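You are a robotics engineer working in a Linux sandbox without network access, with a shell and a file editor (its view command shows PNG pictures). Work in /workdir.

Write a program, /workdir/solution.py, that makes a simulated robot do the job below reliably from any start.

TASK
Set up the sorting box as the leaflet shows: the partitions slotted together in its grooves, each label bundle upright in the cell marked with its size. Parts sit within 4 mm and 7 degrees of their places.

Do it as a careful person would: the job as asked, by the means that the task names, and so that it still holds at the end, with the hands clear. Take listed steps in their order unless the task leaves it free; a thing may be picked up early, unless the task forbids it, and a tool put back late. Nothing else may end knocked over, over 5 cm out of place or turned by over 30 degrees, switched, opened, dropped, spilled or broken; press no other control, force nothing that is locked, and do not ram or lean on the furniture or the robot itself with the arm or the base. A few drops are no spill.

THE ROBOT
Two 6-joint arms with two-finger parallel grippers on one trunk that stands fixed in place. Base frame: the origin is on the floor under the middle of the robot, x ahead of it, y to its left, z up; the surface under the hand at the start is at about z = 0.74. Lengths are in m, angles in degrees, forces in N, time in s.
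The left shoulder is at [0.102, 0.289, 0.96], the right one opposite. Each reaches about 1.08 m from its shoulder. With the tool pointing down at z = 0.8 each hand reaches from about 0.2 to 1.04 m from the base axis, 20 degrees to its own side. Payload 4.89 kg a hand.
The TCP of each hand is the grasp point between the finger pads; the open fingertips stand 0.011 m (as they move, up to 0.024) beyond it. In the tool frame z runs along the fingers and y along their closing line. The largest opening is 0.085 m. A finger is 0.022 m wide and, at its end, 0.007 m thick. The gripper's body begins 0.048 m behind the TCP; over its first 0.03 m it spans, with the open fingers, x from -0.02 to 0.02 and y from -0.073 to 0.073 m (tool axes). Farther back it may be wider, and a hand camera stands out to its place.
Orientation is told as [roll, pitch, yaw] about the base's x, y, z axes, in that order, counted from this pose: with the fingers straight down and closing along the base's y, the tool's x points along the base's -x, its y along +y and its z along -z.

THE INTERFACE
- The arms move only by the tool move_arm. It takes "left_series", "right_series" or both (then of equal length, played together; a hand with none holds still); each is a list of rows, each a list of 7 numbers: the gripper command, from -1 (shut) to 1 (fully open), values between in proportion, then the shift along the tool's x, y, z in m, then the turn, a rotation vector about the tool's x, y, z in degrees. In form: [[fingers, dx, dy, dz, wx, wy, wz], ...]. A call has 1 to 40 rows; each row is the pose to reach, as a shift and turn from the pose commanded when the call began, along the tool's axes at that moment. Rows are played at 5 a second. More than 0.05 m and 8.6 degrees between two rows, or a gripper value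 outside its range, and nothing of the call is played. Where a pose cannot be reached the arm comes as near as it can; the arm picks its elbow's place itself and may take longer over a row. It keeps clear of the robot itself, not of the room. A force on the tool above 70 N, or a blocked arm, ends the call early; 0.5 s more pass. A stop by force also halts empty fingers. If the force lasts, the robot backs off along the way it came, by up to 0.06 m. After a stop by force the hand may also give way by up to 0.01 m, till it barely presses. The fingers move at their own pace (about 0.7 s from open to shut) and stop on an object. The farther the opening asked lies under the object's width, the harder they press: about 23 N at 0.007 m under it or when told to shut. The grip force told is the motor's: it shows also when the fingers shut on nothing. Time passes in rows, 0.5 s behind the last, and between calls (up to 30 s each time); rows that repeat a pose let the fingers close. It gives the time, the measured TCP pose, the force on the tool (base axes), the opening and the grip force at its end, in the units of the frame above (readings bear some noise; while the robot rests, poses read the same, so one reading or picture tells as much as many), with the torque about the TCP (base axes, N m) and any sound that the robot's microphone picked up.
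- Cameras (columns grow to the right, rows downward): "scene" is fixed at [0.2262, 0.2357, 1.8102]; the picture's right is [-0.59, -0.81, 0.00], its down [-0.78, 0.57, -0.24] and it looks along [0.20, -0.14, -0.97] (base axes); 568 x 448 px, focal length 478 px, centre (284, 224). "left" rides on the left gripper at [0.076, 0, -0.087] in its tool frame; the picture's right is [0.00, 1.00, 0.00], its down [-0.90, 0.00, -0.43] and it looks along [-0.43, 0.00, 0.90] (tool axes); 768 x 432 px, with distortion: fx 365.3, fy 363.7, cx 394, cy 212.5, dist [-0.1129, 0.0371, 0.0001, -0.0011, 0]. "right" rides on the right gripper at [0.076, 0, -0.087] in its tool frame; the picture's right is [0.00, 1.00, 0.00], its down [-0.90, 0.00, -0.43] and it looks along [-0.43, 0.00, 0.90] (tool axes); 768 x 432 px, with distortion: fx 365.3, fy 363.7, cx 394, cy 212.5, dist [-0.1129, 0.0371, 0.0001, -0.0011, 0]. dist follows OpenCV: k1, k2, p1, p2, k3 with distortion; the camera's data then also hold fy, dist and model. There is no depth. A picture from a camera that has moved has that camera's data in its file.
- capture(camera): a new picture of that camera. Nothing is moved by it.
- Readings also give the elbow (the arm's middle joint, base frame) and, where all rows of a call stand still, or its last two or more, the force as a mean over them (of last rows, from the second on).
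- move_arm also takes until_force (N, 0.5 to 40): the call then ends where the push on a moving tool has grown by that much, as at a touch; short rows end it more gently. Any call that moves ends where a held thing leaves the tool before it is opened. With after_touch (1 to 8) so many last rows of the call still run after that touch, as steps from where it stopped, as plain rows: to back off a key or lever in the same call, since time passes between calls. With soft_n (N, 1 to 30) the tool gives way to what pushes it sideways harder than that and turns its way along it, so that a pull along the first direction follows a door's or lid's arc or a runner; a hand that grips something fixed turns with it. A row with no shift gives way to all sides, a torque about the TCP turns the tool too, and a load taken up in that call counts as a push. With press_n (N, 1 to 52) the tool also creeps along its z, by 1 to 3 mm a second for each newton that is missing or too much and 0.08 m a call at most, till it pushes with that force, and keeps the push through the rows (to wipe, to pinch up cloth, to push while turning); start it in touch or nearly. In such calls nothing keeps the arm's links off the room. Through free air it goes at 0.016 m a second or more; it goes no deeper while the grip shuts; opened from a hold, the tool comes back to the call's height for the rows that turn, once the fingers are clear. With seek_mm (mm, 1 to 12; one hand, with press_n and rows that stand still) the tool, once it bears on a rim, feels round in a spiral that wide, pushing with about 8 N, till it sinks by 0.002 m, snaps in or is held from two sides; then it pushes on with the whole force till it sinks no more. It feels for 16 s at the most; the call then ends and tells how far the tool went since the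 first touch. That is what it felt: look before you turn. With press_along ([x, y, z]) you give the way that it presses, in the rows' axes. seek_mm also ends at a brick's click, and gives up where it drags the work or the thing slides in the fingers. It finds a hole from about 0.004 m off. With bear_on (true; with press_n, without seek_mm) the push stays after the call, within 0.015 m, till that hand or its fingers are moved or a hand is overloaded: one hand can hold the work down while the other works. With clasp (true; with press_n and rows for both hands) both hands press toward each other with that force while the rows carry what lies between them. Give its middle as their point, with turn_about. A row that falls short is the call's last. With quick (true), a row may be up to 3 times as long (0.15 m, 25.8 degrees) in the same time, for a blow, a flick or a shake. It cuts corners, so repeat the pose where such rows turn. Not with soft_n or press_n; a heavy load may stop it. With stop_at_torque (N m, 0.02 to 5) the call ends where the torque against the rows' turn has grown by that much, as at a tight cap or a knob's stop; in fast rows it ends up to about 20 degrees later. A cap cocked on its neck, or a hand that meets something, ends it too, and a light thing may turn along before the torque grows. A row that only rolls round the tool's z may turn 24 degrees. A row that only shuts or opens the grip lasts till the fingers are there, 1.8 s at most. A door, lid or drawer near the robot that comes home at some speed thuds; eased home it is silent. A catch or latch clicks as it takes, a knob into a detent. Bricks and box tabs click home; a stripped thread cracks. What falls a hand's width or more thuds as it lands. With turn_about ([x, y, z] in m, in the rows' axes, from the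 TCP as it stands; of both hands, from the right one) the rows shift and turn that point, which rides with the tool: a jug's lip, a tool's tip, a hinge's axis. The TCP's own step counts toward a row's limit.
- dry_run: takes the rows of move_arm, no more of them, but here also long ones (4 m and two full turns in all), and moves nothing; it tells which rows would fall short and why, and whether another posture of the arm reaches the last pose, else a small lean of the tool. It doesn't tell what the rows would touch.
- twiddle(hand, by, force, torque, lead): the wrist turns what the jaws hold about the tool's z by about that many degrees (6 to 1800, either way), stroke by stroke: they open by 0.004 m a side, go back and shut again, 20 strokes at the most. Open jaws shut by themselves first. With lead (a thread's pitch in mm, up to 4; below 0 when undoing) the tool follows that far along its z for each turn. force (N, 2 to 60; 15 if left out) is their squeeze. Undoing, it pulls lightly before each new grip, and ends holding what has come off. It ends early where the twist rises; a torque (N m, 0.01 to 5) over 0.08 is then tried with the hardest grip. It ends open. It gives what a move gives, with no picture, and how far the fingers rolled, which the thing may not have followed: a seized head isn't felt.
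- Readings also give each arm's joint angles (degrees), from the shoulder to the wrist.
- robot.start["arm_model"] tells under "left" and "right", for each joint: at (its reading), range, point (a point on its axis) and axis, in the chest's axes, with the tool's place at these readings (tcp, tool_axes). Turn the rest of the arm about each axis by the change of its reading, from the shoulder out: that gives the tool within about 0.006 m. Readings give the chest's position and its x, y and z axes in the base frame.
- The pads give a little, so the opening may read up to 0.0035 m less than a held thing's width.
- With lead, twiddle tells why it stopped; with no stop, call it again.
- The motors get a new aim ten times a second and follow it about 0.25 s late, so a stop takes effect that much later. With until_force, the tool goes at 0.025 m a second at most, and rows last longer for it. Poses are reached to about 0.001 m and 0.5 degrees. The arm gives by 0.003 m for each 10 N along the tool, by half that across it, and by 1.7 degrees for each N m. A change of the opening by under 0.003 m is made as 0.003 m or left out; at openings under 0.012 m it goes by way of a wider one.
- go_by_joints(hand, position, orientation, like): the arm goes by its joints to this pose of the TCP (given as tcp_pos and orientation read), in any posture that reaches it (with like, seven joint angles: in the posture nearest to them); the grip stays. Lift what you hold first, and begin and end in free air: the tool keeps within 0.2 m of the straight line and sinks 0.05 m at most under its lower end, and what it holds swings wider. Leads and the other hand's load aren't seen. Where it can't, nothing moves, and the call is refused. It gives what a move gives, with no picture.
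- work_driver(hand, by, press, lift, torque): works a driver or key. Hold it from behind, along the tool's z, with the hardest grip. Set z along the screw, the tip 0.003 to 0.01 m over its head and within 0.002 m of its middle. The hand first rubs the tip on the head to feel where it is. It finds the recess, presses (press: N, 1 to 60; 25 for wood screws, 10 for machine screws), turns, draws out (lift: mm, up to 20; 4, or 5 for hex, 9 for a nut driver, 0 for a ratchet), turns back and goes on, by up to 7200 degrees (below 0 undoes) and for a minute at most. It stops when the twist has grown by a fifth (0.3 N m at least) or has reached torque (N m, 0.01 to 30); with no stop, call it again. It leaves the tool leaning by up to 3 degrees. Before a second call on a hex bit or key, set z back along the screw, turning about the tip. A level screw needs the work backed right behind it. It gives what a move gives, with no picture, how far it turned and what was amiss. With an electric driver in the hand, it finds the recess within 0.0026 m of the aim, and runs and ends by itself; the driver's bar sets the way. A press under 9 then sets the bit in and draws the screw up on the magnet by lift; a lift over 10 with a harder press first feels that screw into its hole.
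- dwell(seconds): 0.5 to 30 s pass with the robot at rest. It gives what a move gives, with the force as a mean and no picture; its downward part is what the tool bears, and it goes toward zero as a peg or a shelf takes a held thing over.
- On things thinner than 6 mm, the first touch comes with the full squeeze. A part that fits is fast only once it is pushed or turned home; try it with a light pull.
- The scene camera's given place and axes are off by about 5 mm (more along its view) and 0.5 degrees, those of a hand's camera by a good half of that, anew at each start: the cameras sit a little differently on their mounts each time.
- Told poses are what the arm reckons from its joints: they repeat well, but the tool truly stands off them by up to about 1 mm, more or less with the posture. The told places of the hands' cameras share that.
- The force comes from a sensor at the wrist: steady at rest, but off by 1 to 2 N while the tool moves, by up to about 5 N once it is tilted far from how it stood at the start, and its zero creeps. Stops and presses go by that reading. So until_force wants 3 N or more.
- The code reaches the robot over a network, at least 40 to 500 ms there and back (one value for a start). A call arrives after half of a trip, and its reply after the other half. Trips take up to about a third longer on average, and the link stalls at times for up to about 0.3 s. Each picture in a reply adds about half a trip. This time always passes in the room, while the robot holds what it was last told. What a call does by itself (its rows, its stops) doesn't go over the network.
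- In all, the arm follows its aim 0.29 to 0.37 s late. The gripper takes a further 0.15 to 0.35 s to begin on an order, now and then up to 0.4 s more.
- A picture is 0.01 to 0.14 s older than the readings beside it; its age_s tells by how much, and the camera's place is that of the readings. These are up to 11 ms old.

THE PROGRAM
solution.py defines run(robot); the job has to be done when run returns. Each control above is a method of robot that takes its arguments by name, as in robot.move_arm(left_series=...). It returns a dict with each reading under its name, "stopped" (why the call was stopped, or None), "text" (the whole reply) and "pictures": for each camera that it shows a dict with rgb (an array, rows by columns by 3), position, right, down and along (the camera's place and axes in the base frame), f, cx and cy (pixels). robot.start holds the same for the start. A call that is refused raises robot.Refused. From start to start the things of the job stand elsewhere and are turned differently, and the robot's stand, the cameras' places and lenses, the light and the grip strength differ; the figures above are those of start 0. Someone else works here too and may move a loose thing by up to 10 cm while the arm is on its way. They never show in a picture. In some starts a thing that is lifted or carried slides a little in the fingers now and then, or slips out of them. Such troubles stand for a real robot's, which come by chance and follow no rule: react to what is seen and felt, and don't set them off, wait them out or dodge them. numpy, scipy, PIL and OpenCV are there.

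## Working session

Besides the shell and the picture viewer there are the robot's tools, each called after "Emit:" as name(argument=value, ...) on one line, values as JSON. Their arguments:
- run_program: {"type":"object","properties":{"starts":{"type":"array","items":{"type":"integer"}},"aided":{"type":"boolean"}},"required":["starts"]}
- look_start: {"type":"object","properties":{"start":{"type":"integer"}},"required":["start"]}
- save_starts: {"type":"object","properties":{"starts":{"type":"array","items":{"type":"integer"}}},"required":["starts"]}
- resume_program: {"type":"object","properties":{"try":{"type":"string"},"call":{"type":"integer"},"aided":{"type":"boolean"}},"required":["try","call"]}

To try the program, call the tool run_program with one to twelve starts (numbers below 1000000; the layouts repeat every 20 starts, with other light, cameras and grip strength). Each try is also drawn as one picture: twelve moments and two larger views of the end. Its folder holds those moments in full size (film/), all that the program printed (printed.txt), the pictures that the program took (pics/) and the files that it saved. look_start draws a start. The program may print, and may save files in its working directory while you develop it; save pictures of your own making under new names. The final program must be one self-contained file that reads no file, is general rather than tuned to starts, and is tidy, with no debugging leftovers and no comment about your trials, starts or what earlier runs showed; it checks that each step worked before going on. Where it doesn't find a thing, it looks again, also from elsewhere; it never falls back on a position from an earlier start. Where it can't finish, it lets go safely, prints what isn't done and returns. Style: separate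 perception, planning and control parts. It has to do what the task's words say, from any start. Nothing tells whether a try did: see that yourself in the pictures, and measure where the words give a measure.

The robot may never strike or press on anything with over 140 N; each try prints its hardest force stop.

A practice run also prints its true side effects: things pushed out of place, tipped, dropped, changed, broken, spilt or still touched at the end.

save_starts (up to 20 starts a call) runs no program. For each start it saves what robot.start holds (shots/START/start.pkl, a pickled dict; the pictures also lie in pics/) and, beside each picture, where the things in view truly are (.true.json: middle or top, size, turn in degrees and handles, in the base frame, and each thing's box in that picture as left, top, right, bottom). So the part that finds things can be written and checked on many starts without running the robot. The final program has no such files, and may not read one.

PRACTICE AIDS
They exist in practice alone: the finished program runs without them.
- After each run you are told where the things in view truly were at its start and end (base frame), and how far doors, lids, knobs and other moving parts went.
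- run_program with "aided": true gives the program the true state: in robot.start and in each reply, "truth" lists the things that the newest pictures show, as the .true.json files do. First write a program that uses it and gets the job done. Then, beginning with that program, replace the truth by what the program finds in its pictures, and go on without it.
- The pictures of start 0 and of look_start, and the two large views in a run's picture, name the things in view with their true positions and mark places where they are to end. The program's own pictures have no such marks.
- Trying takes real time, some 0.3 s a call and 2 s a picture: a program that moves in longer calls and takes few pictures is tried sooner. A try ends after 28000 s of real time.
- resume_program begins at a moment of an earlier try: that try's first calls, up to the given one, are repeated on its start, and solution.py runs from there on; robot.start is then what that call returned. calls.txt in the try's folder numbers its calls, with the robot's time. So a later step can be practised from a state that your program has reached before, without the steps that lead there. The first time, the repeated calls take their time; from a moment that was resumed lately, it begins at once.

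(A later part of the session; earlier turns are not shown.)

```bash
cd /workdir && cat src/38_scene.py src/40_plan.py
```

```text
class Scene:
    """What is known of the things, kept up to date from pictures."""

    def __init__(self):
        self.box = Thing("box", BOX)
        self.parts = parts_in_order()
        self.holders = []
        self.overview = []    # the pictures of the last survey

    @property
    def level(self):
        """Height of the mat on which the box stands."""
        return TABLE_HEIGHT + BOARD_THICKNESS if self.box.pose is None else self.box.pose[2, 3]

    @property
    def work_area(self):
        return square(self.box.middle, (0.28, 0.35))

    def others(self, thing):
        """All things at known places but this one."""
        return [other for other in [self.box, *self.holders, *self.parts]
                if other.pose is not None and not other.held and other.name != thing.name]

    def seat_of(self, part):
        """Of the part's two equal poses in its seat, the one nearer to its pose."""
        seat = self.box.pose @ part.seat
        return min(seat, half_turned(seat), key=lambda p: gap(p, part.pose)[1])

    def is_seated(self, part):
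        if part.pose is None or part.seat is None or part.held:
            return False
        distance, angle = gap(self.seat_of(part), part.pose)
        return distance < 3.2 * MM and angle < 6

    # ---- the box

    def move_box(self, place):
        for part in filter(self.is_seated, self.parts):
            part.pose = place @ inverse(self.box.pose) @ part.pose
        self.box.pose = place

    def track_box(self, views, loads=()):
        """Finds the box again close to where it was. Tells if it is there."""
        play, others = spread((3, 3, 0.05), (0.02, 0.02, 2)), [*self.others(self.box), *loads]
        found, quality = follow(views, self.box, others, play)
        if quality > LIKELY:
            refine(views, {found: play}, others, (2, 2), ARM_SLACK)
            self.move_box(found.pose)
        return quality > LIKELY

    def seek_box(self, views, area):
        found, quality = search(views, self.box, [], area, self.level)
        if quality > LIKELY:
            self.move_box(found.pose)
        return quality > LIKELY

    def calibrate(self, views):
        """Finds how a camera sits on its mount from pictures of the box. Tells if that worked.

        Pictures from many sides also tell where the box is; a single one takes that as known.
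        """
        others = self.others(self.box)
        for view in views:
            align(view, self.box, others)
        prior = spread(10, (0.05, 0.05, 3)) if len(views) > 1 else FIRM
        refine(views, {self.box: prior}, others, (4, 4, 3, 2, 2), ARM_SLACK, MOUNT_SLACK)
        worked = edge_support(views, self.box, others)[0] > 0.75
        if not worked:
            views[0].camera.fix = np.eye(4)
        return worked

    # ---- the parts

    def accept(self, views, part, found, quality, least):
        """Takes a fit as the part's pose if it is good enough, and tells so."""
        if quality > least:
            part.pose = right_way_round(views, found, self.others(part)) if part.is_bundle else found.pose
        return quality > least

    def track(self, views, part, least=LIKELY):
        """Finds a part again close to where it was. Tells if it is there."""
        others = self.others(part)
        if self.is_seated(part) and not part.is_bundle and edge_support(views, part, others)[1] < 40:
            return True
        racked = any(gap(holder.pose, part.pose)[0] < 5 * MM for holder in self.holders)
        play = spread((3, 1, 0.3), (2, 0.1, 1)) if racked else spread(3, 4)
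        return self.accept(views, part, *follow(views, part, others, play), least)

    def track_held(self, views, load, closing):
        """Finds a held part, which can only slide between the pads; closing is in the part's axes."""
        play = spread(4 - 3.85 * np.abs(closing), 0.1 + 5 * np.abs(closing))
        found, quality = follow(views, load, self.others(load), play)
        load.pose = found.pose
        return quality > LIKELY

    def seek(self, views, part):
        """Looks for a part that rests somewhere round the box."""
        others = self.others(part)
        if part.shape in RACKED:
            racked = Thing(part.name, RACKED[part.shape])
            if self.accept(views, part, *search(views, racked, others, self.work_area, self.level), FAIR):
                self.holders = [holder for holder in self.holders if gap(holder.pose, part.pose)[0] > 0.03]
                self.holders.append(Thing("holder", HOLDERS[part.shape], part.pose))
                return
        found = search(views, part, others, self.work_area, self.level - BOARD_THICKNESS / 3)
        self.accept(views, part, *found, FAIR)

    def seek_fallen(self, views, part, area):
        """Looks for a part that may lie askew. Tells if it was found."""
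        return self.accept(views, part, *search_fallen(views, part, self.others(part), area, self.level), FAIR)

    def take_stock(self, views):
        """Brings all parts up to date; those not found have no pose afterwards."""
        self.overview = views
        lost = [part for part in self.parts if not part.held and (part.pose is None or not self.track(views, part))]
        for part in lost:
            part.pose = None
        for part in sorted(lost, key=lambda part: not part.is_bundle):
            self.seek(views, part)

    def note_fall(self, part, place):
        """Guesses where a part has landed that fell from this pose: back, in its seat or on the mat."""
        below = raised(place, self.level - apply(place, part.shape.corners)[:, 2].min())
        near = [guess for guess in (part.pose, self.seat_of(part.at(place)))
                if np.linalg.norm(guess[:2, 3] - place[:2, 3]) < 8 * MM and gap(guess, place)[1] < 15]
        part.pose = near[0] if near else below

    # ---- free space

    def seen_against(self, points, colours):
        """Through which points some picture of the survey shows a surface of one of these colours."""
        seen = np.zeros(len(points), bool)
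        for view in self.overview:
            pixels = view.project(points)
            free = view.contains(pixels)
            for hand in view.hands:
                free &= np.isinf(first_hit(*hand, view.eye, points, 2 * MM))
            for step in ((-2, -2), (-2, 2), (2, -2), (2, 2)):
                columns, rows = (pixels[free] + step + 0.5).astype(int).T
                free[free] = view.evidence[rows, columns][:, [*map(COLOURS.index, colours)]].max(1) > 0
            seen |= free
        return seen

    def bare_mat(self):
        """A function that tells how far round a place (x, y) the survey showed nothing but mat."""
        step = 5 * MM
        cells = grid(self.work_area, step)
        points = np.dstack([cells, np.full(cells.shape[:2], self.level)]).reshape(-1, 3)
        bare = self.seen_against(points, ["mat"]).reshape(cells.shape[:2]).astype(np.uint8)
        room = cv2.distanceTransform(cv2.medianBlur(bare, 3), cv2.DIST_L2, 3) * step

        def room_at(places):
            index = np.clip((places[..., :2] - cells[0, 0]) / step + 0.5, 0, np.subtract(room.shape, 1))
            return room[tuple(np.moveaxis(index, -1, 0).astype(int))]

        return room_at


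# ======================================================================================
# Planning
# ======================================================================================

SHOULDERS = {"left": np.array([0.102, 0.289, 0.96]), "right": np.array([0.102, -0.289, 0.96])}
PARKING = {"left": pose((0.3, 0.75, 1.2), tool_rotation(60)), "right": pose((0.3, -0.75, 1.2), tool_rotation(-60))}
TRAVEL_HEIGHT = 0.14    # of the TCP over the mat: what it holds then clears the filled box
TALLEST = 0.06    # of the things on the mat
APPROACH = 35 * MM
AWKWARD = 6    # cost of a grasp from which on it pays to make room first
# The 24 ways to stand squarely: upright ones first, then those with the top to the left or the robot.
ATTITUDES = sorted(Rotation.create_group("O").as_matrix().round(), key=lambda r: -r[:, 2] @ (-1, 2, 9))

# hold is the part's pose in the tool's axes, and width what lies between the pads. The fingers come
# with this opening, and feel by sink beyond their place for what the part lies on.
Grasp = collections.namedtuple("Grasp", "hold width cost sink opening")
# A part is put down in the pose rest; without one it is taken for the box.
Move = collections.namedtuple("Move", "side grasp rest")


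def wrist_angle(tool, side="left"):
    """About how far the arm's last joint is turned in this pose."""
    return wrapped(lean_and_yaw(tool)[1] - heading(tool[:3, 3] - SHOULDERS[side]))


def is_comfortable(tool, side="left"):
    """Whether the wrist has room and the hand leans, if much, to the robot or sideways."""
    lean, wrist = angle_between(tool[:3, 2], -Z), abs(wrist_angle(tool, side))
    return wrist < 160 if lean < 30 else wrist < 145 and lean < 55 and tool[0, 2] > -0.3


def eye_pose(eye, yaw, pitch):
    """The tool pose that puts the hand's camera at the eye."""
    rotation = tool_rotation(yaw, pitch)
    return pose(eye - rotation @ CAMERA_IN_TOOL, rotation)


def survey_poses(centre):
    """Tool poses that show the box and all round it: wide views, then close ones, then a wide one."""
    views = [((0, -0.13, 0.38), 0, 25), ((-0.15, -0.05, 0.33), 0, 0), ((0, 0.13, 0.38), 0, 25),
             ((0, 0.2, 0.33), -90, 0), ((0, 0.076, 0.23), -90, 0), ((-0.076, 0, 0.23), 0, 0),
             ((0, -0.076, 0.23), 90, 0), ((0, -0.2, 0.33), 90, 0)]
    return [eye_pose(centre + offset, yaw, pitch) for offset, yaw, pitch in views]


def clearance(tool, opening, solids):
    """The least distance of the hand from some solids, as far as it is small."""
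    blocks = gripper_blocks(opening)
    tips, room = apply(tool, np.vstack([corners(b) for b in blocks])), 0.03
    for frame, theirs in solids:
        nearest = distance_to(frame, theirs, tips).min()
        if nearest < 0.04:
            room = min(room, nearest, distance_to(tool, blocks, apply(frame, skin(theirs, 5 * MM))).min())
    return room


def lowest_point(tool, opening):
    return min(apply(tool, corners(b))[:, 2].min() for b in gripper_blocks(opening))


def grasps_at(tip, approach, closing, width, cost=0, sink=0):
    """The grasps, with either finger on either side, whose fingertips reach this point."""
    rotations = [np.column_stack([np.cross(line, approach), line, approach]) for line in (closing, -closing)]
    return [Grasp(inverse(pose(tip - approach * fingertip(width), rotation)), width, cost, sink, None)
            for rotation in rotations]


def partition_grasps(part):
    """From the top by the faces, as for the box: a cross partition by its tab."""
    if part.shape is CROSS:
        return grasps_at(Z * (PLATE_HEIGHT + 1 * MM), -Z, Y, PLATE)
    return [grasp for x in (0, -12, 12, -36, 36, -48, 48)
            for grasp in grasps_at(X * x * MM + Z * (PLATE_HEIGHT - 14 * MM), -Z, Y, PLATE, abs(x) / 10)]


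def fallen_partition_grasps(part):
    """Grasps that leave the top free for the other hand: by the edges, or by the faces elsewhere."""
    half, middle, grasps = part.shape.corners[:, 0].max(), Z * PLATE_HEIGHT / 2, []
    for s in (-1, 1):
        tip = middle + s * Y * 0.3 * MM
        if part.shape is CROSS:
            grasps += grasps_at(tip, s * Y, X, 2 * half, 0, 4 * MM)
        for x in (55, -55, 41, -41, 0) if part.shape is LONG else (27, -27):
            grasps += grasps_at(tip + X * x * MM, s * Y, Z, PLATE_HEIGHT, 2, 4 * MM)
        for lean in (0, 35):
            grasps += grasps_at(Z * 12 * MM - s * X * (half - 12 * MM), turn(Y, -s * lean) @ X * s, Y, PLATE, 1)
        grasps += grasps_at(Z * 12 * MM + s * X * 18 * MM, Z, Y, PLATE, 1)
    return grasps


def bundle_grasps(bundle, lean):
    """From the side that is up, or leaning from there by an angle about the fingers' line."""
    down = -bundle.pose[2, :3]
    vertical = np.abs(down).argmax()
    straight = np.eye(3)[vertical] * np.sign(down[vertical])
    depths = ((13 if vertical == 2 and not lean else 16, 0), (8, 6))
    grasps = []
    for axis, way, slide, (depth, cost) in itertools.product(
            {0, 1, 2} - {vertical}, {lean, -lean}, (0, -7, 7, -14, 14), depths):
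        closing = np.eye(3)[axis]
        approach, across = turn(closing, way) @ straight, np.cross(closing, straight)
        if abs(slide) * MM < np.abs(across) @ BUNDLE_HALF - 6 * MM:
            tip = approach * (depth * MM - (BUNDLE_HALF / (np.abs(approach) + 1e-9)).min()) + across * slide * MM
            grasps += grasps_at(tip, approach, closing, 2 * BUNDLE_HALF[axis], cost + (axis != 1) * 2 + abs(slide) / 4)
    return grasps


class Planner:
    """Chooses how one hand moves parts. reaches tells whether its arm can take a tool pose."""

    def __init__(self, scene, side, reaches, failed):
        self.scene, self.side, self.reaches, self.failed = scene, side, reaches, failed

    def room_at(self):
        return self.scene.bare_mat()

    def fit(self, part, grasp):
        """The grasp with the opening that suits the room round the part and its full cost, if any."""
        scene, tool = self.scene, part.pose @ inverse(grasp.hold)
        floor = min(scene.level, apply(part.pose, part.shape.corners)[:, 2].min())
        if not is_comfortable(tool, self.side) or lowest_point(tool, grasp.width) < floor - grasp.sink:
            return None
        outward = -tool[:2, 0] @ unit(scene.box.middle[:2] - X[:2] * 0.3 - part.middle[:2])
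        cost = grasp.cost + 0.3 * (1 + outward) + abs(wrist_angle(tool, self.side)) / 150
        cost += 8 * sum(np.allclose(grasp.hold, hold) for hold in self.failed[part.name])
        solids, fits = [other.solid for other in scene.others(part)], []
        for margin, narrow in ((10, 0), (7, 1), (5, 2.5), (3, 5)):
            opening = min(grasp.width + 2 * margin * MM, FULL_OPENING)
            room = min(clearance(backed(tool, back), opening, solids) for back in (0, APPROACH / 2, APPROACH))
            fingers = apply(tool, skin(gripper_blocks(opening + 4 * MM)[:2], 12 * MM))
            risk = max(0, 5 - room / MM) + 0.3 * (~scene.seen_against(fingers, ["mat", "table"])).sum()
            if room > 0.8 * MM:
                fits.append(grasp._replace(opening=opening, cost=cost + narrow + risk))
            if risk < 1:
                break
        return min(fits, key=lambda fit: fit.cost, default=None)

    def grasps(self, part, candidates):
        """Those of the grasps that the hand has room for and can reach, the best first."""
        fits = sorted(filter(None, (self.fit(part, grasp) for grasp in candidates)), key=lambda fit: fit.cost)
        return (grasp for grasp in fits[:16] if self.reaches(part.pose @ inverse(grasp.hold)))

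    def rests(self, part, grasp, attitudes):
        """Poses on the bare mat in which the hand can let go of the part, the roomiest first."""
        scene, solids = self.scene, [other.solid for other in self.scene.others(part)]
        places = grid(scene.work_area, 0.02).reshape(-1, 2)
        places = places[self.room_at(places) > 0.025]
        attitudes = [r for r in attitudes if angle_between(r @ grasp.hold[2, :3], -Z) < 55]
        poses = settled_poses(part.shape, attitudes, places, lambda _: scene.level)
        outlines = part.shape.skin[::7] @ poses[:, :3, :3].transpose(0, 2, 1) + poses[:, None, :3, 3]
        room = np.min([self.room_at(outlines) + 0.01, *(distance_to(*s, outlines) for s in solids)], axis=(0, 2))
        merit = np.minimum(room, 0.05) - np.repeat(np.arange(len(attitudes)), len(places)) * 2 * MM
        for k in np.argsort(-merit)[:120]:
            tool = poses[k] @ inverse(grasp.hold)
            if (room[k] > 0.015 and is_comfortable(tool, self.side)
                    and lowest_point(tool, grasp.width) > scene.level - grasp.sink
                    and clearance(tool, grasp.opening, solids) > 5 * MM and self.reaches(tool)):
                yield poses[k]

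    def turning_grasps(self, bundle):
        """Grasps that lean so that a quarter turn brings the bundle's top further up."""
        if self.room_at(bundle.middle) < 0.025:
            return []
        return self.grasps(bundle, [g for g in bundle_grasps(bundle, 45) if g.hold[2, 2] < 0.5 - bundle.pose[2, 2]])

    def shift(self, bundle, grasps, attitudes):
        """A move to a free place at which the bundle is upright or can be turned further."""
        for grasp in itertools.islice(grasps, 4):
            for rest in itertools.islice(self.rests(bundle, grasp, attitudes), 20):
                if rest[2, 2] > 0.5 or any(self.turning_grasps(bundle.at(rest))):
                    return Move(self.side, grasp, rest)
        return None

    def move_aside(self, bundle):
        return self.shift(bundle, self.grasps(bundle, bundle_grasps(bundle, 0)), ATTITUDES)

    def move(self, part):
        """The next move that brings a part nearer to its seat, if this hand can make one."""
        if not part.is_bundle:
            grasps = partition_grasps(part) if self.side == "left" else fallen_partition_grasps(part)
            return next((Move(self.side, grasp, None) for grasp in self.grasps(part, grasps)
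                         if self.side == "left" or handover(part, grasp)), None)
        if self.side == "right":
            return self.move_aside(part)
        if part.pose[2, 2] > 0.7:
            return next((Move(self.side, grasp, None) for grasp in self.grasps(part, bundle_grasps(part, 0))), None)
        higher = [r for r in ATTITUDES if r[2, 2] > part.pose[2, 2] + 0.5]
        return self.shift(part, self.turning_grasps(part), higher) or self.move_aside(part)


def obstacles(scene, part):
    """The loose bundles that may stand in the way of taking a part, the nearest first."""
    def distance(other):
        return distance_to(*part.solid, apply(other.pose, other.shape.skin)).min()

    loose = [other for other in scene.others(part) if other.is_bundle and not scene.is_seated(other)]
    return sorted((other for other in loose if distance(other) < 0.05), key=distance)


def handover(part, grasp):
    """Where the right hand holds out a partition, and the left hand's grasp, if there is room for one.

    Each hand comes from its own side, and both lean alike.
    """
    across, down = unit(grasp.hold[2, :3] + Z), unit(grasp.hold[2, :3] - Z + Y * 1e-6)
    options = []
    for taking in partition_grasps(part):
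        rotation = np.array([np.cross(down, across), across, -down])
        place = pose((0.45, 0, 1.0) - rotation @ part.shape.middle, rotation)
        left, right = place @ inverse(taking.hold), place @ inverse(grasp.hold)
        taking = taking._replace(opening=PLATE + 20 * MM)
        room = clearance(left, taking.opening, [(right, gripper_blocks(grasp.width + 10 * MM))])
        if room > 3 * MM and max(abs(wrist_angle(left)), abs(wrist_angle(right, "right"))) < 155:
            options.append((taking.cost + max(0, 14 - room / MM) + abs(wrist_angle(left)) / 150, place, taking))
    return min(options, key=lambda option: option[0])[1:] if options else None


def choose_seat(scene, part, hold):
    """The part's seat or its half turn: a bundle is to read like its mark, if the wrist allows."""
    def wrist(seat):
        return abs(wrist_angle(scene.box.pose @ seat @ inverse(hold)))

    if part.is_bundle and wrist(part.seat) < 160:
        return part.seat
    return min(part.seat, half_turned(part.seat), key=wrist)


def entry_poses(part):
    """The way into the seat, in the seat's axes, from hovering to a little below the rim.

    A partition is hardly shorter than its grooves allow. So one end dips in first and is pushed
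    against the back of its groove, and then the other end is lowered.
    """
    depth = RIM - FLOOR
    if part.is_bundle:
        return [pose(Z * (2 * BUNDLE_HALF[2] + 6 * MM)), pose(Z * (depth - 6 * MM))]
    half = part.shape.corners[:, 0].max()
    tilt = np.degrees(4 * MM / half)
    steps = [(-1.5, 10, tilt), (-1.5, -4.5, tilt), (1.0, -4.5, tilt), (1.2, -7, 0)]
    return [pose((half + along * MM, 0, depth + height * MM), turn(Y, angle)) @ pose(-X * half)
            for along, height, angle in steps]


def release_height(scene, part, tool, opening):
    """How far over the tool pose for its seat a part is let go, so that the fingers touch nothing."""
    solids = [other.solid for other in scene.others(part)]
    return next((height for height in np.arange(0, 0.02, 0.5 * MM)
                 if clearance(raised(tool, height), opening, solids) > 0.9 * MM), 0.02)
```

```bash
cd /workdir && cat src/50_control.py src/55_lookout.py
```

```text
# ======================================================================================
# Control
# ======================================================================================

class Mishap(Exception):
    """A step has not turned out as planned."""


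class Arm:
    """One arm with its gripper and camera; aim is the pose that it was last told to take."""

    def __init__(self, robot, side):
        self.robot, self.side, self.camera = robot, side, Camera()
        self.read(robot.start)
        self.aim, self.grip = self.pose, FULL_OPENING
        self.part = self.grasp = None

    def read(self, reply):
        angles = Rotation.from_euler("xyz", reply[f"{self.side}_orientation"], degrees=True)
        self.pose = pose(reply[f"{self.side}_tcp_pos"], angles.as_matrix() @ TOOL_DOWN)
        self.opening = min(reply[f"{self.side}_opening"], FULL_OPENING)

    @property
    def solid(self):
        return self.pose, gripper_blocks(self.opening)

    @property
    def load(self):
        """The held part at its present place."""
        return self.part.at(self.pose @ self.grasp.hold)

    @property
    def has_lost_part(self):
        return self.part is not None and self.opening < PLATE / 2

    def hold(self, part, grasp=None):
        """Notes what the hand holds from now on."""
        for thing, held in ((self.part, False), (part, True)):
            if thing:
                thing.held = held
        self.part, self.grasp = part, grasp

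    # ---- rows

    def path(self, targets, step, degrees):
        """Poses from the aim through the targets, the way round that keeps the wrist in its range."""
        stops = [np.r_[p[:3, 3], lean_and_yaw(p)[0], wrist_angle(p, self.side) + heading(p[:3, 3] - SHOULDERS[self.side])]
                 for p in (self.aim, *targets)]
        states = []
        for start, end in zip(stops, stops[1:]):
            change = end - start
            count = max(np.linalg.norm(change[:3]) / step, (np.linalg.norm(change[3:6]) + abs(change[6])) / degrees)
            states += list(np.linspace(start, end, int(np.ceil(count)) + 1)[1:])
        return [pose(s[:3], turn(s[3:6], 1) @ tool_rotation(s[6])) for s in states]

    def series(self, poses):
        twists = [to_twist(inverse(self.aim) @ p) for p in poses]
        fingers = 2 * float(self.grip) / FULL_OPENING - 1
        return {f"{self.side}_series": [[fingers, *t[:3].tolist(), *np.degrees(t[3:]).tolist()] for t in twists]}

    def play(self, poses, **options):
        """Sends poses as rows. Tells whether the hand got to the last one unhindered."""
        for first in range(0, len(poses), 21):
            batch = poses[first:first + 21]
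            reply = self.robot.move_arm(**self.series(batch), **options)
            self.read(reply)
            distance, angle = gap(batch[-1], self.pose)
            hindered = reply["stopped"] or distance > 0.02 or angle > 5
            self.aim = self.pose if hindered else batch[-1]
            if self.has_lost_part:
                raise Mishap(f"the {self.part.name} has slipped out of the fingers")
            if hindered:
                return False
        self.aim = self.aim @ from_twist(0.15 * to_twist(inverse(self.aim) @ self.pose))
        return distance < 3 * MM and angle < 2

    # ---- motions

    def move(self, *targets, step=0.04, degrees=8, **options):
        return self.play(self.path(targets, step, degrees) + [targets[-1]] * 2, **options)

    def feel(self, *targets, step=3 * MM, force=5):
        """Moves slowly and stops at a touch. Tells whether it got there without one."""
        return self.move(*targets, step=step, degrees=1.5, until_force=force)

    def stops_to(self, target, height):
        """Up to the height, across, and down to the target."""
        return [raised(p, max(0, height - p[2, 3])) for p in (self.aim, target)] + [target]

    def travel(self, target, height=0):
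        return self.move(*self.stops_to(target, height))

    def reaches(self, target, height=0):
        """Whether the arm could travel to a pose; nothing moves."""
        poses = self.path(self.stops_to(target, height), 0.1, 30) + [target]
        return "fall short" not in self.robot.dry_run(**self.series(poses))["text"]

    def rise(self, height):
        """Goes straight up to a height, gently at first."""
        for top, step in ((min(height, self.aim[2, 3] + 0.02), 0.005), (height, 0.02)):
            if top > self.aim[2, 3] + 2 * MM:
                self.move(raised(self.aim, top - self.aim[2, 3]), step=step)

        self.grip = min(opening, FULL_OPENING)
        self.play([self.aim] * 5)

    def let_go(self, opening, distance=APPROACH):
        """Opens and draws the fingers back."""
        self.hold(None)
        self.set_grip(opening)
        self.move(backed(self.aim, distance), step=0.01)

    def close_on(self, place, grasp):
        """Brings the open fingers round a part in this pose and shuts them. Tells if they have it."""
        tool = place @ inverse(grasp.hold)
        touched = not self.feel(backed(tool, -grasp.sink), step=4 * MM)
        if gap(self.pose, tool)[0] < 2.5 * MM + grasp.sink:
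            if touched:
                self.move(backed(self.aim, 1.5 * MM))
            self.set_grip(0)
            if abs(self.opening - grasp.width) < min(4 * MM, grasp.width / 2):
                return True
        self.let_go(grasp.opening)
        return False


# ======================================================================================
# Looking
# ======================================================================================

class GiveUp(Exception):
    """The job cannot be finished."""


class Lookout:
    """Brings the hands' cameras to where they see what the scene needs to know."""

    def __init__(self, robot, scene, arm, helper):
        self.robot, self.scene, self.arm, self.helper = robot, scene, arm, helper

    def travel_height(self, arm):
        """The height of the TCP at which the hand and its load pass over everything."""
        reach = apply(arm.grasp.hold, arm.part.shape.corners)[:, 2].max() if arm.part else 0
        return self.scene.level + max(TRAVEL_HEIGHT, TALLEST + 0.02 + reach)

    def park(self, arm):
        """Takes an arm out of the other one's way."""
        if gap(arm.aim, PARKING[arm.side])[0] > 0.02:
            arm.travel(PARKING[arm.side], self.travel_height(arm))

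    def bring_helper(self):
        """Points the right hand's camera at the box."""
        self.helper.travel(eye_pose(self.scene.box.pose[:3, 3] + (0.19, -0.27, 0.21), 125, -35))

    def view(self, arm, hiding=()):
        picture = self.robot.capture(camera=arm.side)["pictures"][arm.side]
        return View(picture, arm.camera, [self.arm.solid, self.helper.solid, *hiding])

    def view_from(self, tool):
        """A picture of the left hand's camera from this tool pose."""
        arm = self.arm
        arm.grip = arm.grip if arm.part else FULL_OPENING
        arm.travel(tool, tool[2, 3])
        return self.view(arm, [arm.load.solid] if arm.part else [])

    def views_round(self, tool, count):
        """Pictures with the hand rolled to one wrist angle after another; the last is from this pose."""
        wrist = wrist_angle(tool)
        angles = [wrist, wrist - np.copysign(80, wrist), wrist - np.copysign(160, wrist), wrist + np.copysign(65, wrist)]
        return [self.view_from(tool @ pose(rotation=turn(Z, wrist - angle))) for angle in angles[count - 1::-1]]

    def pose_over(self, place, yaw):
        """A tool pose over a place, or towards the box from it as far as the arm's reach demands."""
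        for share in (0, 0.3, 0.6):
            over = np.r_[place[:2] + share * (self.scene.box.middle[:2] - place[:2]), self.scene.level + TRAVEL_HEIGHT]
            tool = min((pose(over, tool_rotation(yaw + k)) for k in (0, 180)), key=lambda t: abs(wrist_angle(t)))
            if self.arm.reaches(tool):
                break
        return tool

    # ---- the whole work place

    def find_box(self):
        """Looks for the box from high up. Gives the view that shows it."""
        self.park(self.helper)
        for x, y in ((0.47, 0), (0.42, 0.2), (0.42, -0.15), (0.55, 0.05)):
            view = self.view_from(eye_pose(np.array([x, y, 1.25]), 0, 25))
            if self.scene.seek_box([view], square((x + 0.025, y), (0.275, 0.35))):
                return view
        raise GiveUp("the box is not to be found")

    def get_ready(self):
        """Calibrates both cameras on the box and finds the things for the first time."""
        for _ in range(3):
            views = [self.find_box()]
            views += [self.view_from(tool) for tool in survey_poses(self.scene.box.pose[:3, 3])]
            if self.scene.calibrate(views):
                self.scene.take_stock(views[:5] + views[-1:])
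                own = self.view_from(self.pose_over(self.scene.box.middle, -90))
                self.bring_helper()
                if self.scene.track_box([own]) and self.scene.calibrate([self.view(self.helper)]):
                    return
        raise GiveUp("the box is not seen well enough")

    def survey(self):
        """Looks over the whole work place and finds all things anew."""
        views = [self.find_box()]
        poses = survey_poses(self.scene.box.pose[:3, 3])
        views += [self.view_from(tool) for tool in poses[:4] + poses[-1:]]
        self.scene.track_box(views)
        self.scene.take_stock(views)

    def search_for(self, part):
        """Surveys, and then looks closely at one place after another until the part is found."""
        part.pose = None
        self.survey()
        for offset in itertools.product((0, -0.12, 0.12), (0, 0.14, -0.14, -0.26), [0]):
            if part.pose is None:
                place = self.scene.box.middle + offset
                self.scene.seek_fallen(self.views_round(self.pose_over(place, 0), 3), part, square(place, 0.08))

    # ---- single things

    def look_at(self, part):
        """Looks closely at a part, and round its place if it is not there. Tells if it was found."""
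        self.park(self.helper)
        scene, place = self.scene, part.middle
        axes = part.pose[:3, :3].T
        tool = self.pose_over(place, heading(axes[0] if abs(axes[0, 2]) < 0.7 else axes[1]))
        if scene.track(self.views_round(tool, 2), part, SURE):
            return True
        views = self.views_round(tool, 4)
        scene.track_box(views)
        return scene.seek_fallen(views, part, square(place, 0.06)) or scene.track(views, part)

    def view_box(self):
        """Pictures of both cameras, with the helper at its post, that show the box where it was."""
        views = [self.view(self.arm), self.view(self.helper)]
        if not self.scene.track_box(views, [self.arm.load] if self.arm.part else []):
            raise Mishap("the box is not where it was")
        return views

    def measure_load(self):
        """Finds with both cameras where the box is and how the left hand holds its part."""
        arm, load = self.arm, self.arm.load
        if not self.scene.track_held(self.view_box(), load, arm.grasp.hold[1, :3]):
            raise Mishap(f"the {load.name} does not sit in the fingers as it did")
        arm.grasp = arm.grasp._replace(hold=inverse(arm.pose) @ load.pose)

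    def inspect(self):
        """Looks into the box from all sides. Tells whether every part is in its seat."""
        self.park(self.helper)
        views = self.views_round(self.pose_over(self.scene.box.middle, 0), 4)
        if not (self.scene.track_box(views) and all([self.scene.track(views, part) for part in self.scene.parts])):
            self.survey()
        return all(map(self.scene.is_seated, self.scene.parts))
```

```bash
cd /workdir && cat src/60_job.py; cat dev/build.sh dev/debug.py dev/lg.sh
```

```text
# ======================================================================================
# The job
# ======================================================================================

class Job:
    """The left arm puts the parts in while the right one watches; that one also helps to fetch them."""

    def __init__(self, robot):
        self.scene = Scene()
        self.arms = self.arm, self.helper = Arm(robot, "left"), Arm(robot, "right")
        self.lookout = Lookout(robot, self.scene, self.arm, self.helper)
        self.failed = collections.defaultdict(list)    # the holds that came to nothing, by part
        self.cleared = set()    # parts, each with a bundle that was moved out of its way

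    def make_way_for(self, arm):
        self.lookout.park(self.helper if arm is self.arm else self.arm)

    def planner(self, arm):
        self.make_way_for(arm)
        reaches = functools.partial(arm.reaches, height=self.lookout.travel_height(arm))
        return Planner(self.scene, arm.side, reaches, self.failed)

    def rise(self, arm):
        arm.rise(self.lookout.travel_height(arm))

    # ---- handling

    def pick(self, arm, part, grasp):
        """Takes a part and lifts it."""
        tool = backed(part.pose @ inverse(grasp.hold), APPROACH)
        arm.grip = grasp.opening
        above = raised(tool, max(0, self.scene.level + TALLEST - lowest_point(tool, grasp.opening)))
        if not (arm.travel(above, self.lookout.travel_height(arm)) and (above[2, 3] == tool[2, 3] or arm.feel(tool))
                and arm.close_on(part.pose, grasp)):
            self.failed[part.name].append(grasp.hold)
            raise Mishap(f"the fingers have missed the {part.name}")
        arm.hold(part, grasp)
        self.rise(arm)

    def set_down(self, arm, rest):
        """Puts the held part down in a pose on the mat."""
        part, tool = arm.part, rest @ inverse(arm.grasp.hold)
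        arrived = arm.travel(raised(tool, TALLEST), self.lookout.travel_height(arm))
        arm.feel(raised(tool, 0.012), step=5 * MM, force=4)
        if arrived and gap(arm.pose, tool)[0] < 0.015:
            arm.feel(raised(tool, -8 * MM), step=2 * MM, force=4)
            part.pose = rest
            arm.let_go(arm.grasp.opening)
            self.rise(arm)
        else:
            raise Mishap(f"something is in the way of the {part.name}")

    def put_aside(self, arm):
        """Puts the held part down wherever there is room."""
        rest = next(self.planner(arm).rests(arm.part, arm.grasp, ATTITUDES), None)
        if rest is None:
            raise Mishap(f"there is no room to put the {arm.part.name} down")
        self.set_down(arm, rest)

    def hand_over(self):
        """Passes a partition from the right hand to the left one."""
        arm, helper, part = self.arm, self.helper, self.helper.part
        place, grasp = handover(part, helper.grasp)
        helper.travel(place @ inverse(helper.grasp.hold), self.lookout.travel_height(helper))
        load = helper.load
        views = self.lookout.views_round(backed(load.pose @ inverse(grasp.hold), 0.1), 2)
        if not self.scene.track(views, load):
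            raise Mishap(f"the {part.name} does not sit in the right hand as it should")
        arm.grip = grasp.opening
        if not (arm.move(backed(load.pose @ inverse(grasp.hold), APPROACH)) and arm.close_on(load.pose, grasp)):
            raise Mishap(f"the left hand has missed the {part.name}")
        helper.let_go(helper.grasp.width + 10 * MM, 0.12)
        arm.hold(part, grasp)

    def insert(self):
        """Brings the left hand's part into its seat and lets go."""
        arm, scene, part = self.arm, self.scene, self.arm.part
        seat = choose_seat(scene, part, arm.grasp.hold)
        hover, *entry = entry_poses(part)

        def tool_for(step):
            return scene.box.pose @ seat @ step @ inverse(arm.grasp.hold)

        def is_at(step, distance, angle):
            return all(np.less(gap(arm.load.pose, scene.box.pose @ seat @ step), (distance, angle)))

        self.lookout.bring_helper()
        arm.travel(raised(tool_for(hover), 0.012), self.lookout.travel_height(arm))
        for _ in range(6):
            arm.feel(tool_for(hover))
            self.lookout.measure_load()
            if not is_at(hover, 2.5 * MM, 2.5):
                continue
            if arm.feel(tool_for(raised(hover, -2 * MM)), *map(tool_for, entry), step=2 * MM):
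                self.lookout.measure_load()
                if is_at(pose(Z * entry[-1][2, 3]), 3 * MM, 1.5 if part.shape is LONG else 3.5):
                    opening = arm.grasp.width + 10 * MM
                    height = release_height(scene, part, tool_for(pose()), opening)
                    arm.feel(tool_for(pose(Z * (height or -1 * MM))), force=8)
                    if arm.pose[2, 3] < tool_for(pose(Z * height))[2, 3] + 2.5 * MM:
                        part.pose = scene.box.pose @ seat
                        arm.let_go(opening)
                        self.rise(arm)
                        return
            arm.rise(tool_for(hover)[2, 3])
        raise Mishap(f"the {part.name} does not go in")

    # ---- steps

    def find_move(self, part, choose):
        """The move that is chosen for a part by the first arm that has one."""
        return next(filter(None, (choose(self.planner(arm), part) for arm in self.arms)), None)

    def make_move(self, part, move):
        arm = self.arm if move.side == "left" else self.helper
        self.make_way_for(arm)
        self.pick(arm, part, move.grasp)
        if move.rest is not None:
            self.set_down(arm, move.rest)
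        elif arm is self.helper:
            self.hand_over()

    def clear_round(self, part):
        """Moves a bundle away that stands close to a part. Tells if there was one to move."""
        for other in obstacles(self.scene, part):
            if (part, other) not in self.cleared and self.lookout.look_at(other):
                move = self.find_move(other, Planner.move_aside)
                if move:
                    self.make_move(other, move)
                    self.cleared.add((part, other))
                    return True
        return False

    def fetch(self, part):
        """Does the next thing that it takes to get a part into the left hand, fit for the box."""
        if part.pose is None or not self.lookout.look_at(part):
            self.lookout.search_for(part)
            if part.pose is None:
                raise GiveUp(f"the {part.name} is not to be found")
        elif not self.scene.is_seated(part):
            move = self.find_move(part, Planner.move)
            if move and move.grasp.cost < AWKWARD or not self.clear_round(part):
                if not move:
                    raise Mishap(f"there is no room to take the {part.name}")
                self.make_move(part, move)

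    def check(self, part):
        """Finds out where a part is that was let go of or has fallen."""
        if not self.lookout.look_at(part):
            self.lookout.search_for(part)

    def recover(self):
        """Gets the hands clear after a mishap, and finds what has fallen or moved."""
        fallen = [arm.part for arm in self.arms if arm.has_lost_part]
        for arm in self.arms:
            if arm.has_lost_part:
                self.scene.note_fall(arm.part, arm.load.pose)
                arm.hold(None)
            self.rise(arm)
        if self.helper.part:
            self.put_aside(self.helper)
        for part in fallen:
            self.check(part)
        if not fallen:
            self.lookout.survey()

    def install(self, part):
        """Works on a part until it is in its seat."""
        troubled, attempts = False, 0
        for _ in range(20):
            try:
                if troubled:
                    self.recover()
                    troubled = False
                if self.arm.part and (self.arm.part is not part or attempts >= 2 or not self.is_fit(part)):
                    self.put_aside(self.arm)
                if self.scene.is_seated(part):
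                    return
                if not self.arm.part:
                    attempts = 0
                    self.fetch(part)
                else:
                    attempts += 1
                    self.insert()
                    if not self.scene.track(self.lookout.view_box(), part):
                        self.check(part)
            except Mishap as mishap:
                print(f"Trying again: {mishap}.")
                troubled = True
        raise GiveUp(f"the {part.name} could not be put in")

    def is_fit(self, part):
        """Whether the left hand holds the part from above, so that it can go into the box."""
        return self.arm.grasp.hold[2, 2] < -0.85

    def do(self):
        self.lookout.get_ready()
        for _ in range(3):
            for part in self.scene.parts:
                self.install(part)
            if self.lookout.inspect():
                return
        raise GiveUp("the parts do not stay in their seats")

    def finish(self):
        """Puts down what the hands still hold and takes them away from the work."""
        for arm in self.arms:
            try:
                if arm.part:
                    self.rise(arm)
                    self.put_aside(arm)
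            except Mishap as mishap:
                print(f"While clearing up: {mishap}.")
                arm.let_go(arm.grasp.opening)
            self.lookout.park(arm)


def run(robot):
    job = Job(robot)
    try:
        job.do()
    except (GiveUp, robot.Refused) as reason:
        print(f"Giving up: {reason}.")
    job.finish()
    missing = [part.name for part in job.scene.parts if not job.scene.is_seated(part)]
    print("Not in place: " + ", ".join(missing) if missing else "All parts are in their places.")
#!/bin/bash
# build.sh [final]
cd /workdir; cat src/[0-9]*.py > solution.py
[ "$1" = final ] || cat dev/debug.py >> solution.py
python -c "import ast;ast.parse(open('solution.py').read())"


# ---------------------------------------------------------------- development hooks
import time as _time, pickle as _pickle, traceback as _tb
np.set_printoptions(precision=1, suppress=True, linewidth=200)
_LOG = open("log.txt", "w"); _N = [0]; _JOB = [None]; _T = [0.0]; _CALLS = []
def _log(*a): print("%6.1f" % _T[0], *a, file=_LOG, flush=True)
def _tw(p):
    t = to_twist(p); return "%s %s" % (t[:3] * 1e3, np.degrees(t[3:]))
def _draw(views, things, tag):
    ims = []
    for view in views:
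        im = np.clip(view.image, 0, 255).astype(np.uint8)[:, :, ::-1].copy()
        for t in things:
            if t is None or t.pose is None: continue
            _, p, _ = visible_edges(view, t, _JOB[0].scene.others(t))
            for u in view.project(p): cv2.circle(im, tuple(np.round(u * 16).astype(int)), 8, (255, 0, 255), -1, cv2.LINE_AA, 4)
        ims.append(im[::-1, ::-1])
    while len(ims) % 2: ims.append(ims[0] * 0)
    _N[0] += 1
    cv2.imwrite("dbg_%03d_%s.jpg" % (_N[0], tag), np.vstack([np.hstack(ims[i:i + 2]) for i in range(0, len(ims), 2)]))
    return "dbg%d" % _N[0]
def _wrap(owner, name, after=None, before=None):
    f = getattr(owner, name) if not isinstance(owner, dict) else owner[name]
    def g(*a, **k):
        if before: before(*a, **k)
        r = f(*a, **k)
        if after: after(r, *a, **k)
        return r
    if isinstance(owner, dict): owner[name] = g
    else: setattr(owner, name, g)
def _keep(kind, r, views, thing, others, *rest):
    _CALLS.append(dict(kind=kind, t=_T[0], views=[(v.n, v.pose, v.hands, v.camera.gains) for v in views], name=thing.name, racked=thing.shape in RACKED.values(), pose=thing.pose,
                       others=[(o.name, o.shape is HOLDERS[LONG], o.pose) for o in others], rest=rest, found=r[0] and r[0].pose, q=r[1]))
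_G = globals()
_wrap(_G, "follow", lambda r, v, t, *a: (_log("   follow", t.name, "q%.2f" % r[1], _tw(inverse(t.pose) @ r[0].pose)), _keep("follow", r, v, t, *a)))
_wrap(_G, "search", lambda r, v, t, *a: (_log("   search", t.name, "q%.2f" % r[1], r[0] and _tw(r[0].pose)), _keep("search", r, v, t, *a)))
_wrap(_G, "search_fallen", lambda r, v, t, *a: (_log("   search_fallen", t.name, "q%.2f" % r[1], r[0] and _tw(r[0].pose), _draw(v, [r[0]], "fallen")), _keep("fallen", r, v, t, *a)))
_wrap(Planner, "move", lambda r, s, p: _log("  plan", s.side, p.name, r and ("grasp", _tw(r.grasp.hold), round(r.grasp.width * 1e3), round(r.grasp.opening * 1e3), "cost %.1f" % r.grasp.cost, r.rest is not None and _tw(r.rest))))
_wrap(_G, "release_height", lambda r, *a: _log("  release height %.1f" % (r * 1e3)))
_wrap(Scene, "calibrate", lambda r, s, v: _log("  calibrate", r, "fix", _tw(v[0].camera.fix), "box", _tw(s.box.pose), edge_support(v, s.box, s.others(s.box))))
_wrap(Scene, "take_stock", lambda r, s, v: _log("  stock", _draw(v, [s.box] + s.others(s.box), "stock"), "missing", [p.name for p in s.parts if p.pose is None]))
_wrap(Scene, "track_held", lambda r, s, v, p, c: _log("  held vs seat", r, _tw(inverse(s.seat_of(p)) @ p.pose), _draw(v, [s.box, p], "held")))
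_wrap(Scene, "track", lambda r, s, v, p, *a: len(v) <= 4 and _log("  track", p.name, r, "seated", s.is_seated(p), _tw(inverse(s.seat_of(p)) @ p.pose), _draw(v, [p], "track") if len(v) <= 2 or not r else ""))
_wrap(Lookout, "view", lambda r, s, *a: setattr(r, "n", s.robot.n))
_wrap(Mishap, "__init__", None, lambda s, *a: _log("MISHAP", *a))
for _o, _ns in ((Job, ("pick", "insert", "set_down", "install", "put_aside", "hand_over", "recover", "finish")), (Lookout, ("survey", "look_at", "search_for", "inspect"))):
    for _n in _ns:
        _wrap(_o, _n, None, (lambda n: lambda s, *a, **k: _log(">", n, *[x.name if isinstance(x, Thing) else x.side for x in a if isinstance(x, (Thing, Arm))]))(_n))
class _Robot:
    def __init__(s, robot): s.r = robot; s.start = robot.start; s.Refused = robot.Refused; s.n = 0; s.caps = []
    def __getattr__(s, name): return getattr(s.r, name)
    def capture(s, **k):
        s.n += 1; r = s.r.capture(**k); j = _JOB[0]
        s.caps.append(dict(n=s.n, side=k["camera"], hands=[(a.pose, a.opening) for a in (j.arm, j.helper)]))
        _log("     #%d capture" % s.n, k["camera"]); return r
    def dry_run(s, **k):
        s.n += 1; r = s.r.dry_run(**k)
        if "fall short" in r["text"]: _log("     #%d dry" % s.n, r["text"][:150])
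        return r
    def move_arm(s, **k):
        s.n += 1; r = s.r.move_arm(**k); _T[0] = r["time"]
        side = "left" if "left_series" in k else "right"; arm = _JOB[0].arm if side == "left" else _JOB[0].helper
        row = np.array(k[side + "_series"][-1]); aim = arm.aim @ from_twist(np.r_[row[1:4], np.radians(row[4:])]); arm.read(r)
        _log("     #%d %s rows %d%s at" % (s.n, side[0], len(k[side + "_series"]), " feel" * ("until_force" in k)), arm.pose[:3, 3] * 1e3, "off", _tw(inverse(aim) @ arm.pose), "op %.1f" % (arm.opening * 1e3),
             "F", np.array(r[side + "_contact_force"]), "j7 %.0f" % r[side + "_joint angles"][-1], (r["stopped"] or "")[:70], *["%s: %s" % (key, str(r[key])[:80]) for key in r if "sound" in key or "reach" in key or "heard" in key])
        return r
_wrap(Job, "__init__", lambda r, s, *a: _JOB.__setitem__(0, s))
_run = run
def run(robot):
    t0 = _time.process_time(); robot = _Robot(robot)
    try: _run(robot)
    except Exception: print(_tb.format_exc()[-1500:])
    _pickle.dump(robot.caps, open("caps.pkl", "wb")); _pickle.dump(_CALLS, open("fits.pkl", "wb"))
    print("calls", robot.n, "pics", len(robot.caps), "cpu %.0f" % (_time.process_time() - t0))
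#!/bin/bash
# condensed log: lg.sh dir [from_time] [to_time]   (env P = pattern, W = width)
awk -v a=${2:-0} -v b=${3:-99999} '$1>=a && $1<=b' $1/log.txt | grep -E "${P:-stopped|search|held vs|track|plan|release|MISHAP|> |calib|sound|stock|dry|reach}" | sed -E 's/ +/ /g; s/\[ /[/g; s/ \]/]/g; s/ partition//; s/bundle //; s/stopped in row ([0-9]+) \([a-z ]+\): the /STOP\1 /' | uniq | cut -c1-${W:-160}
```

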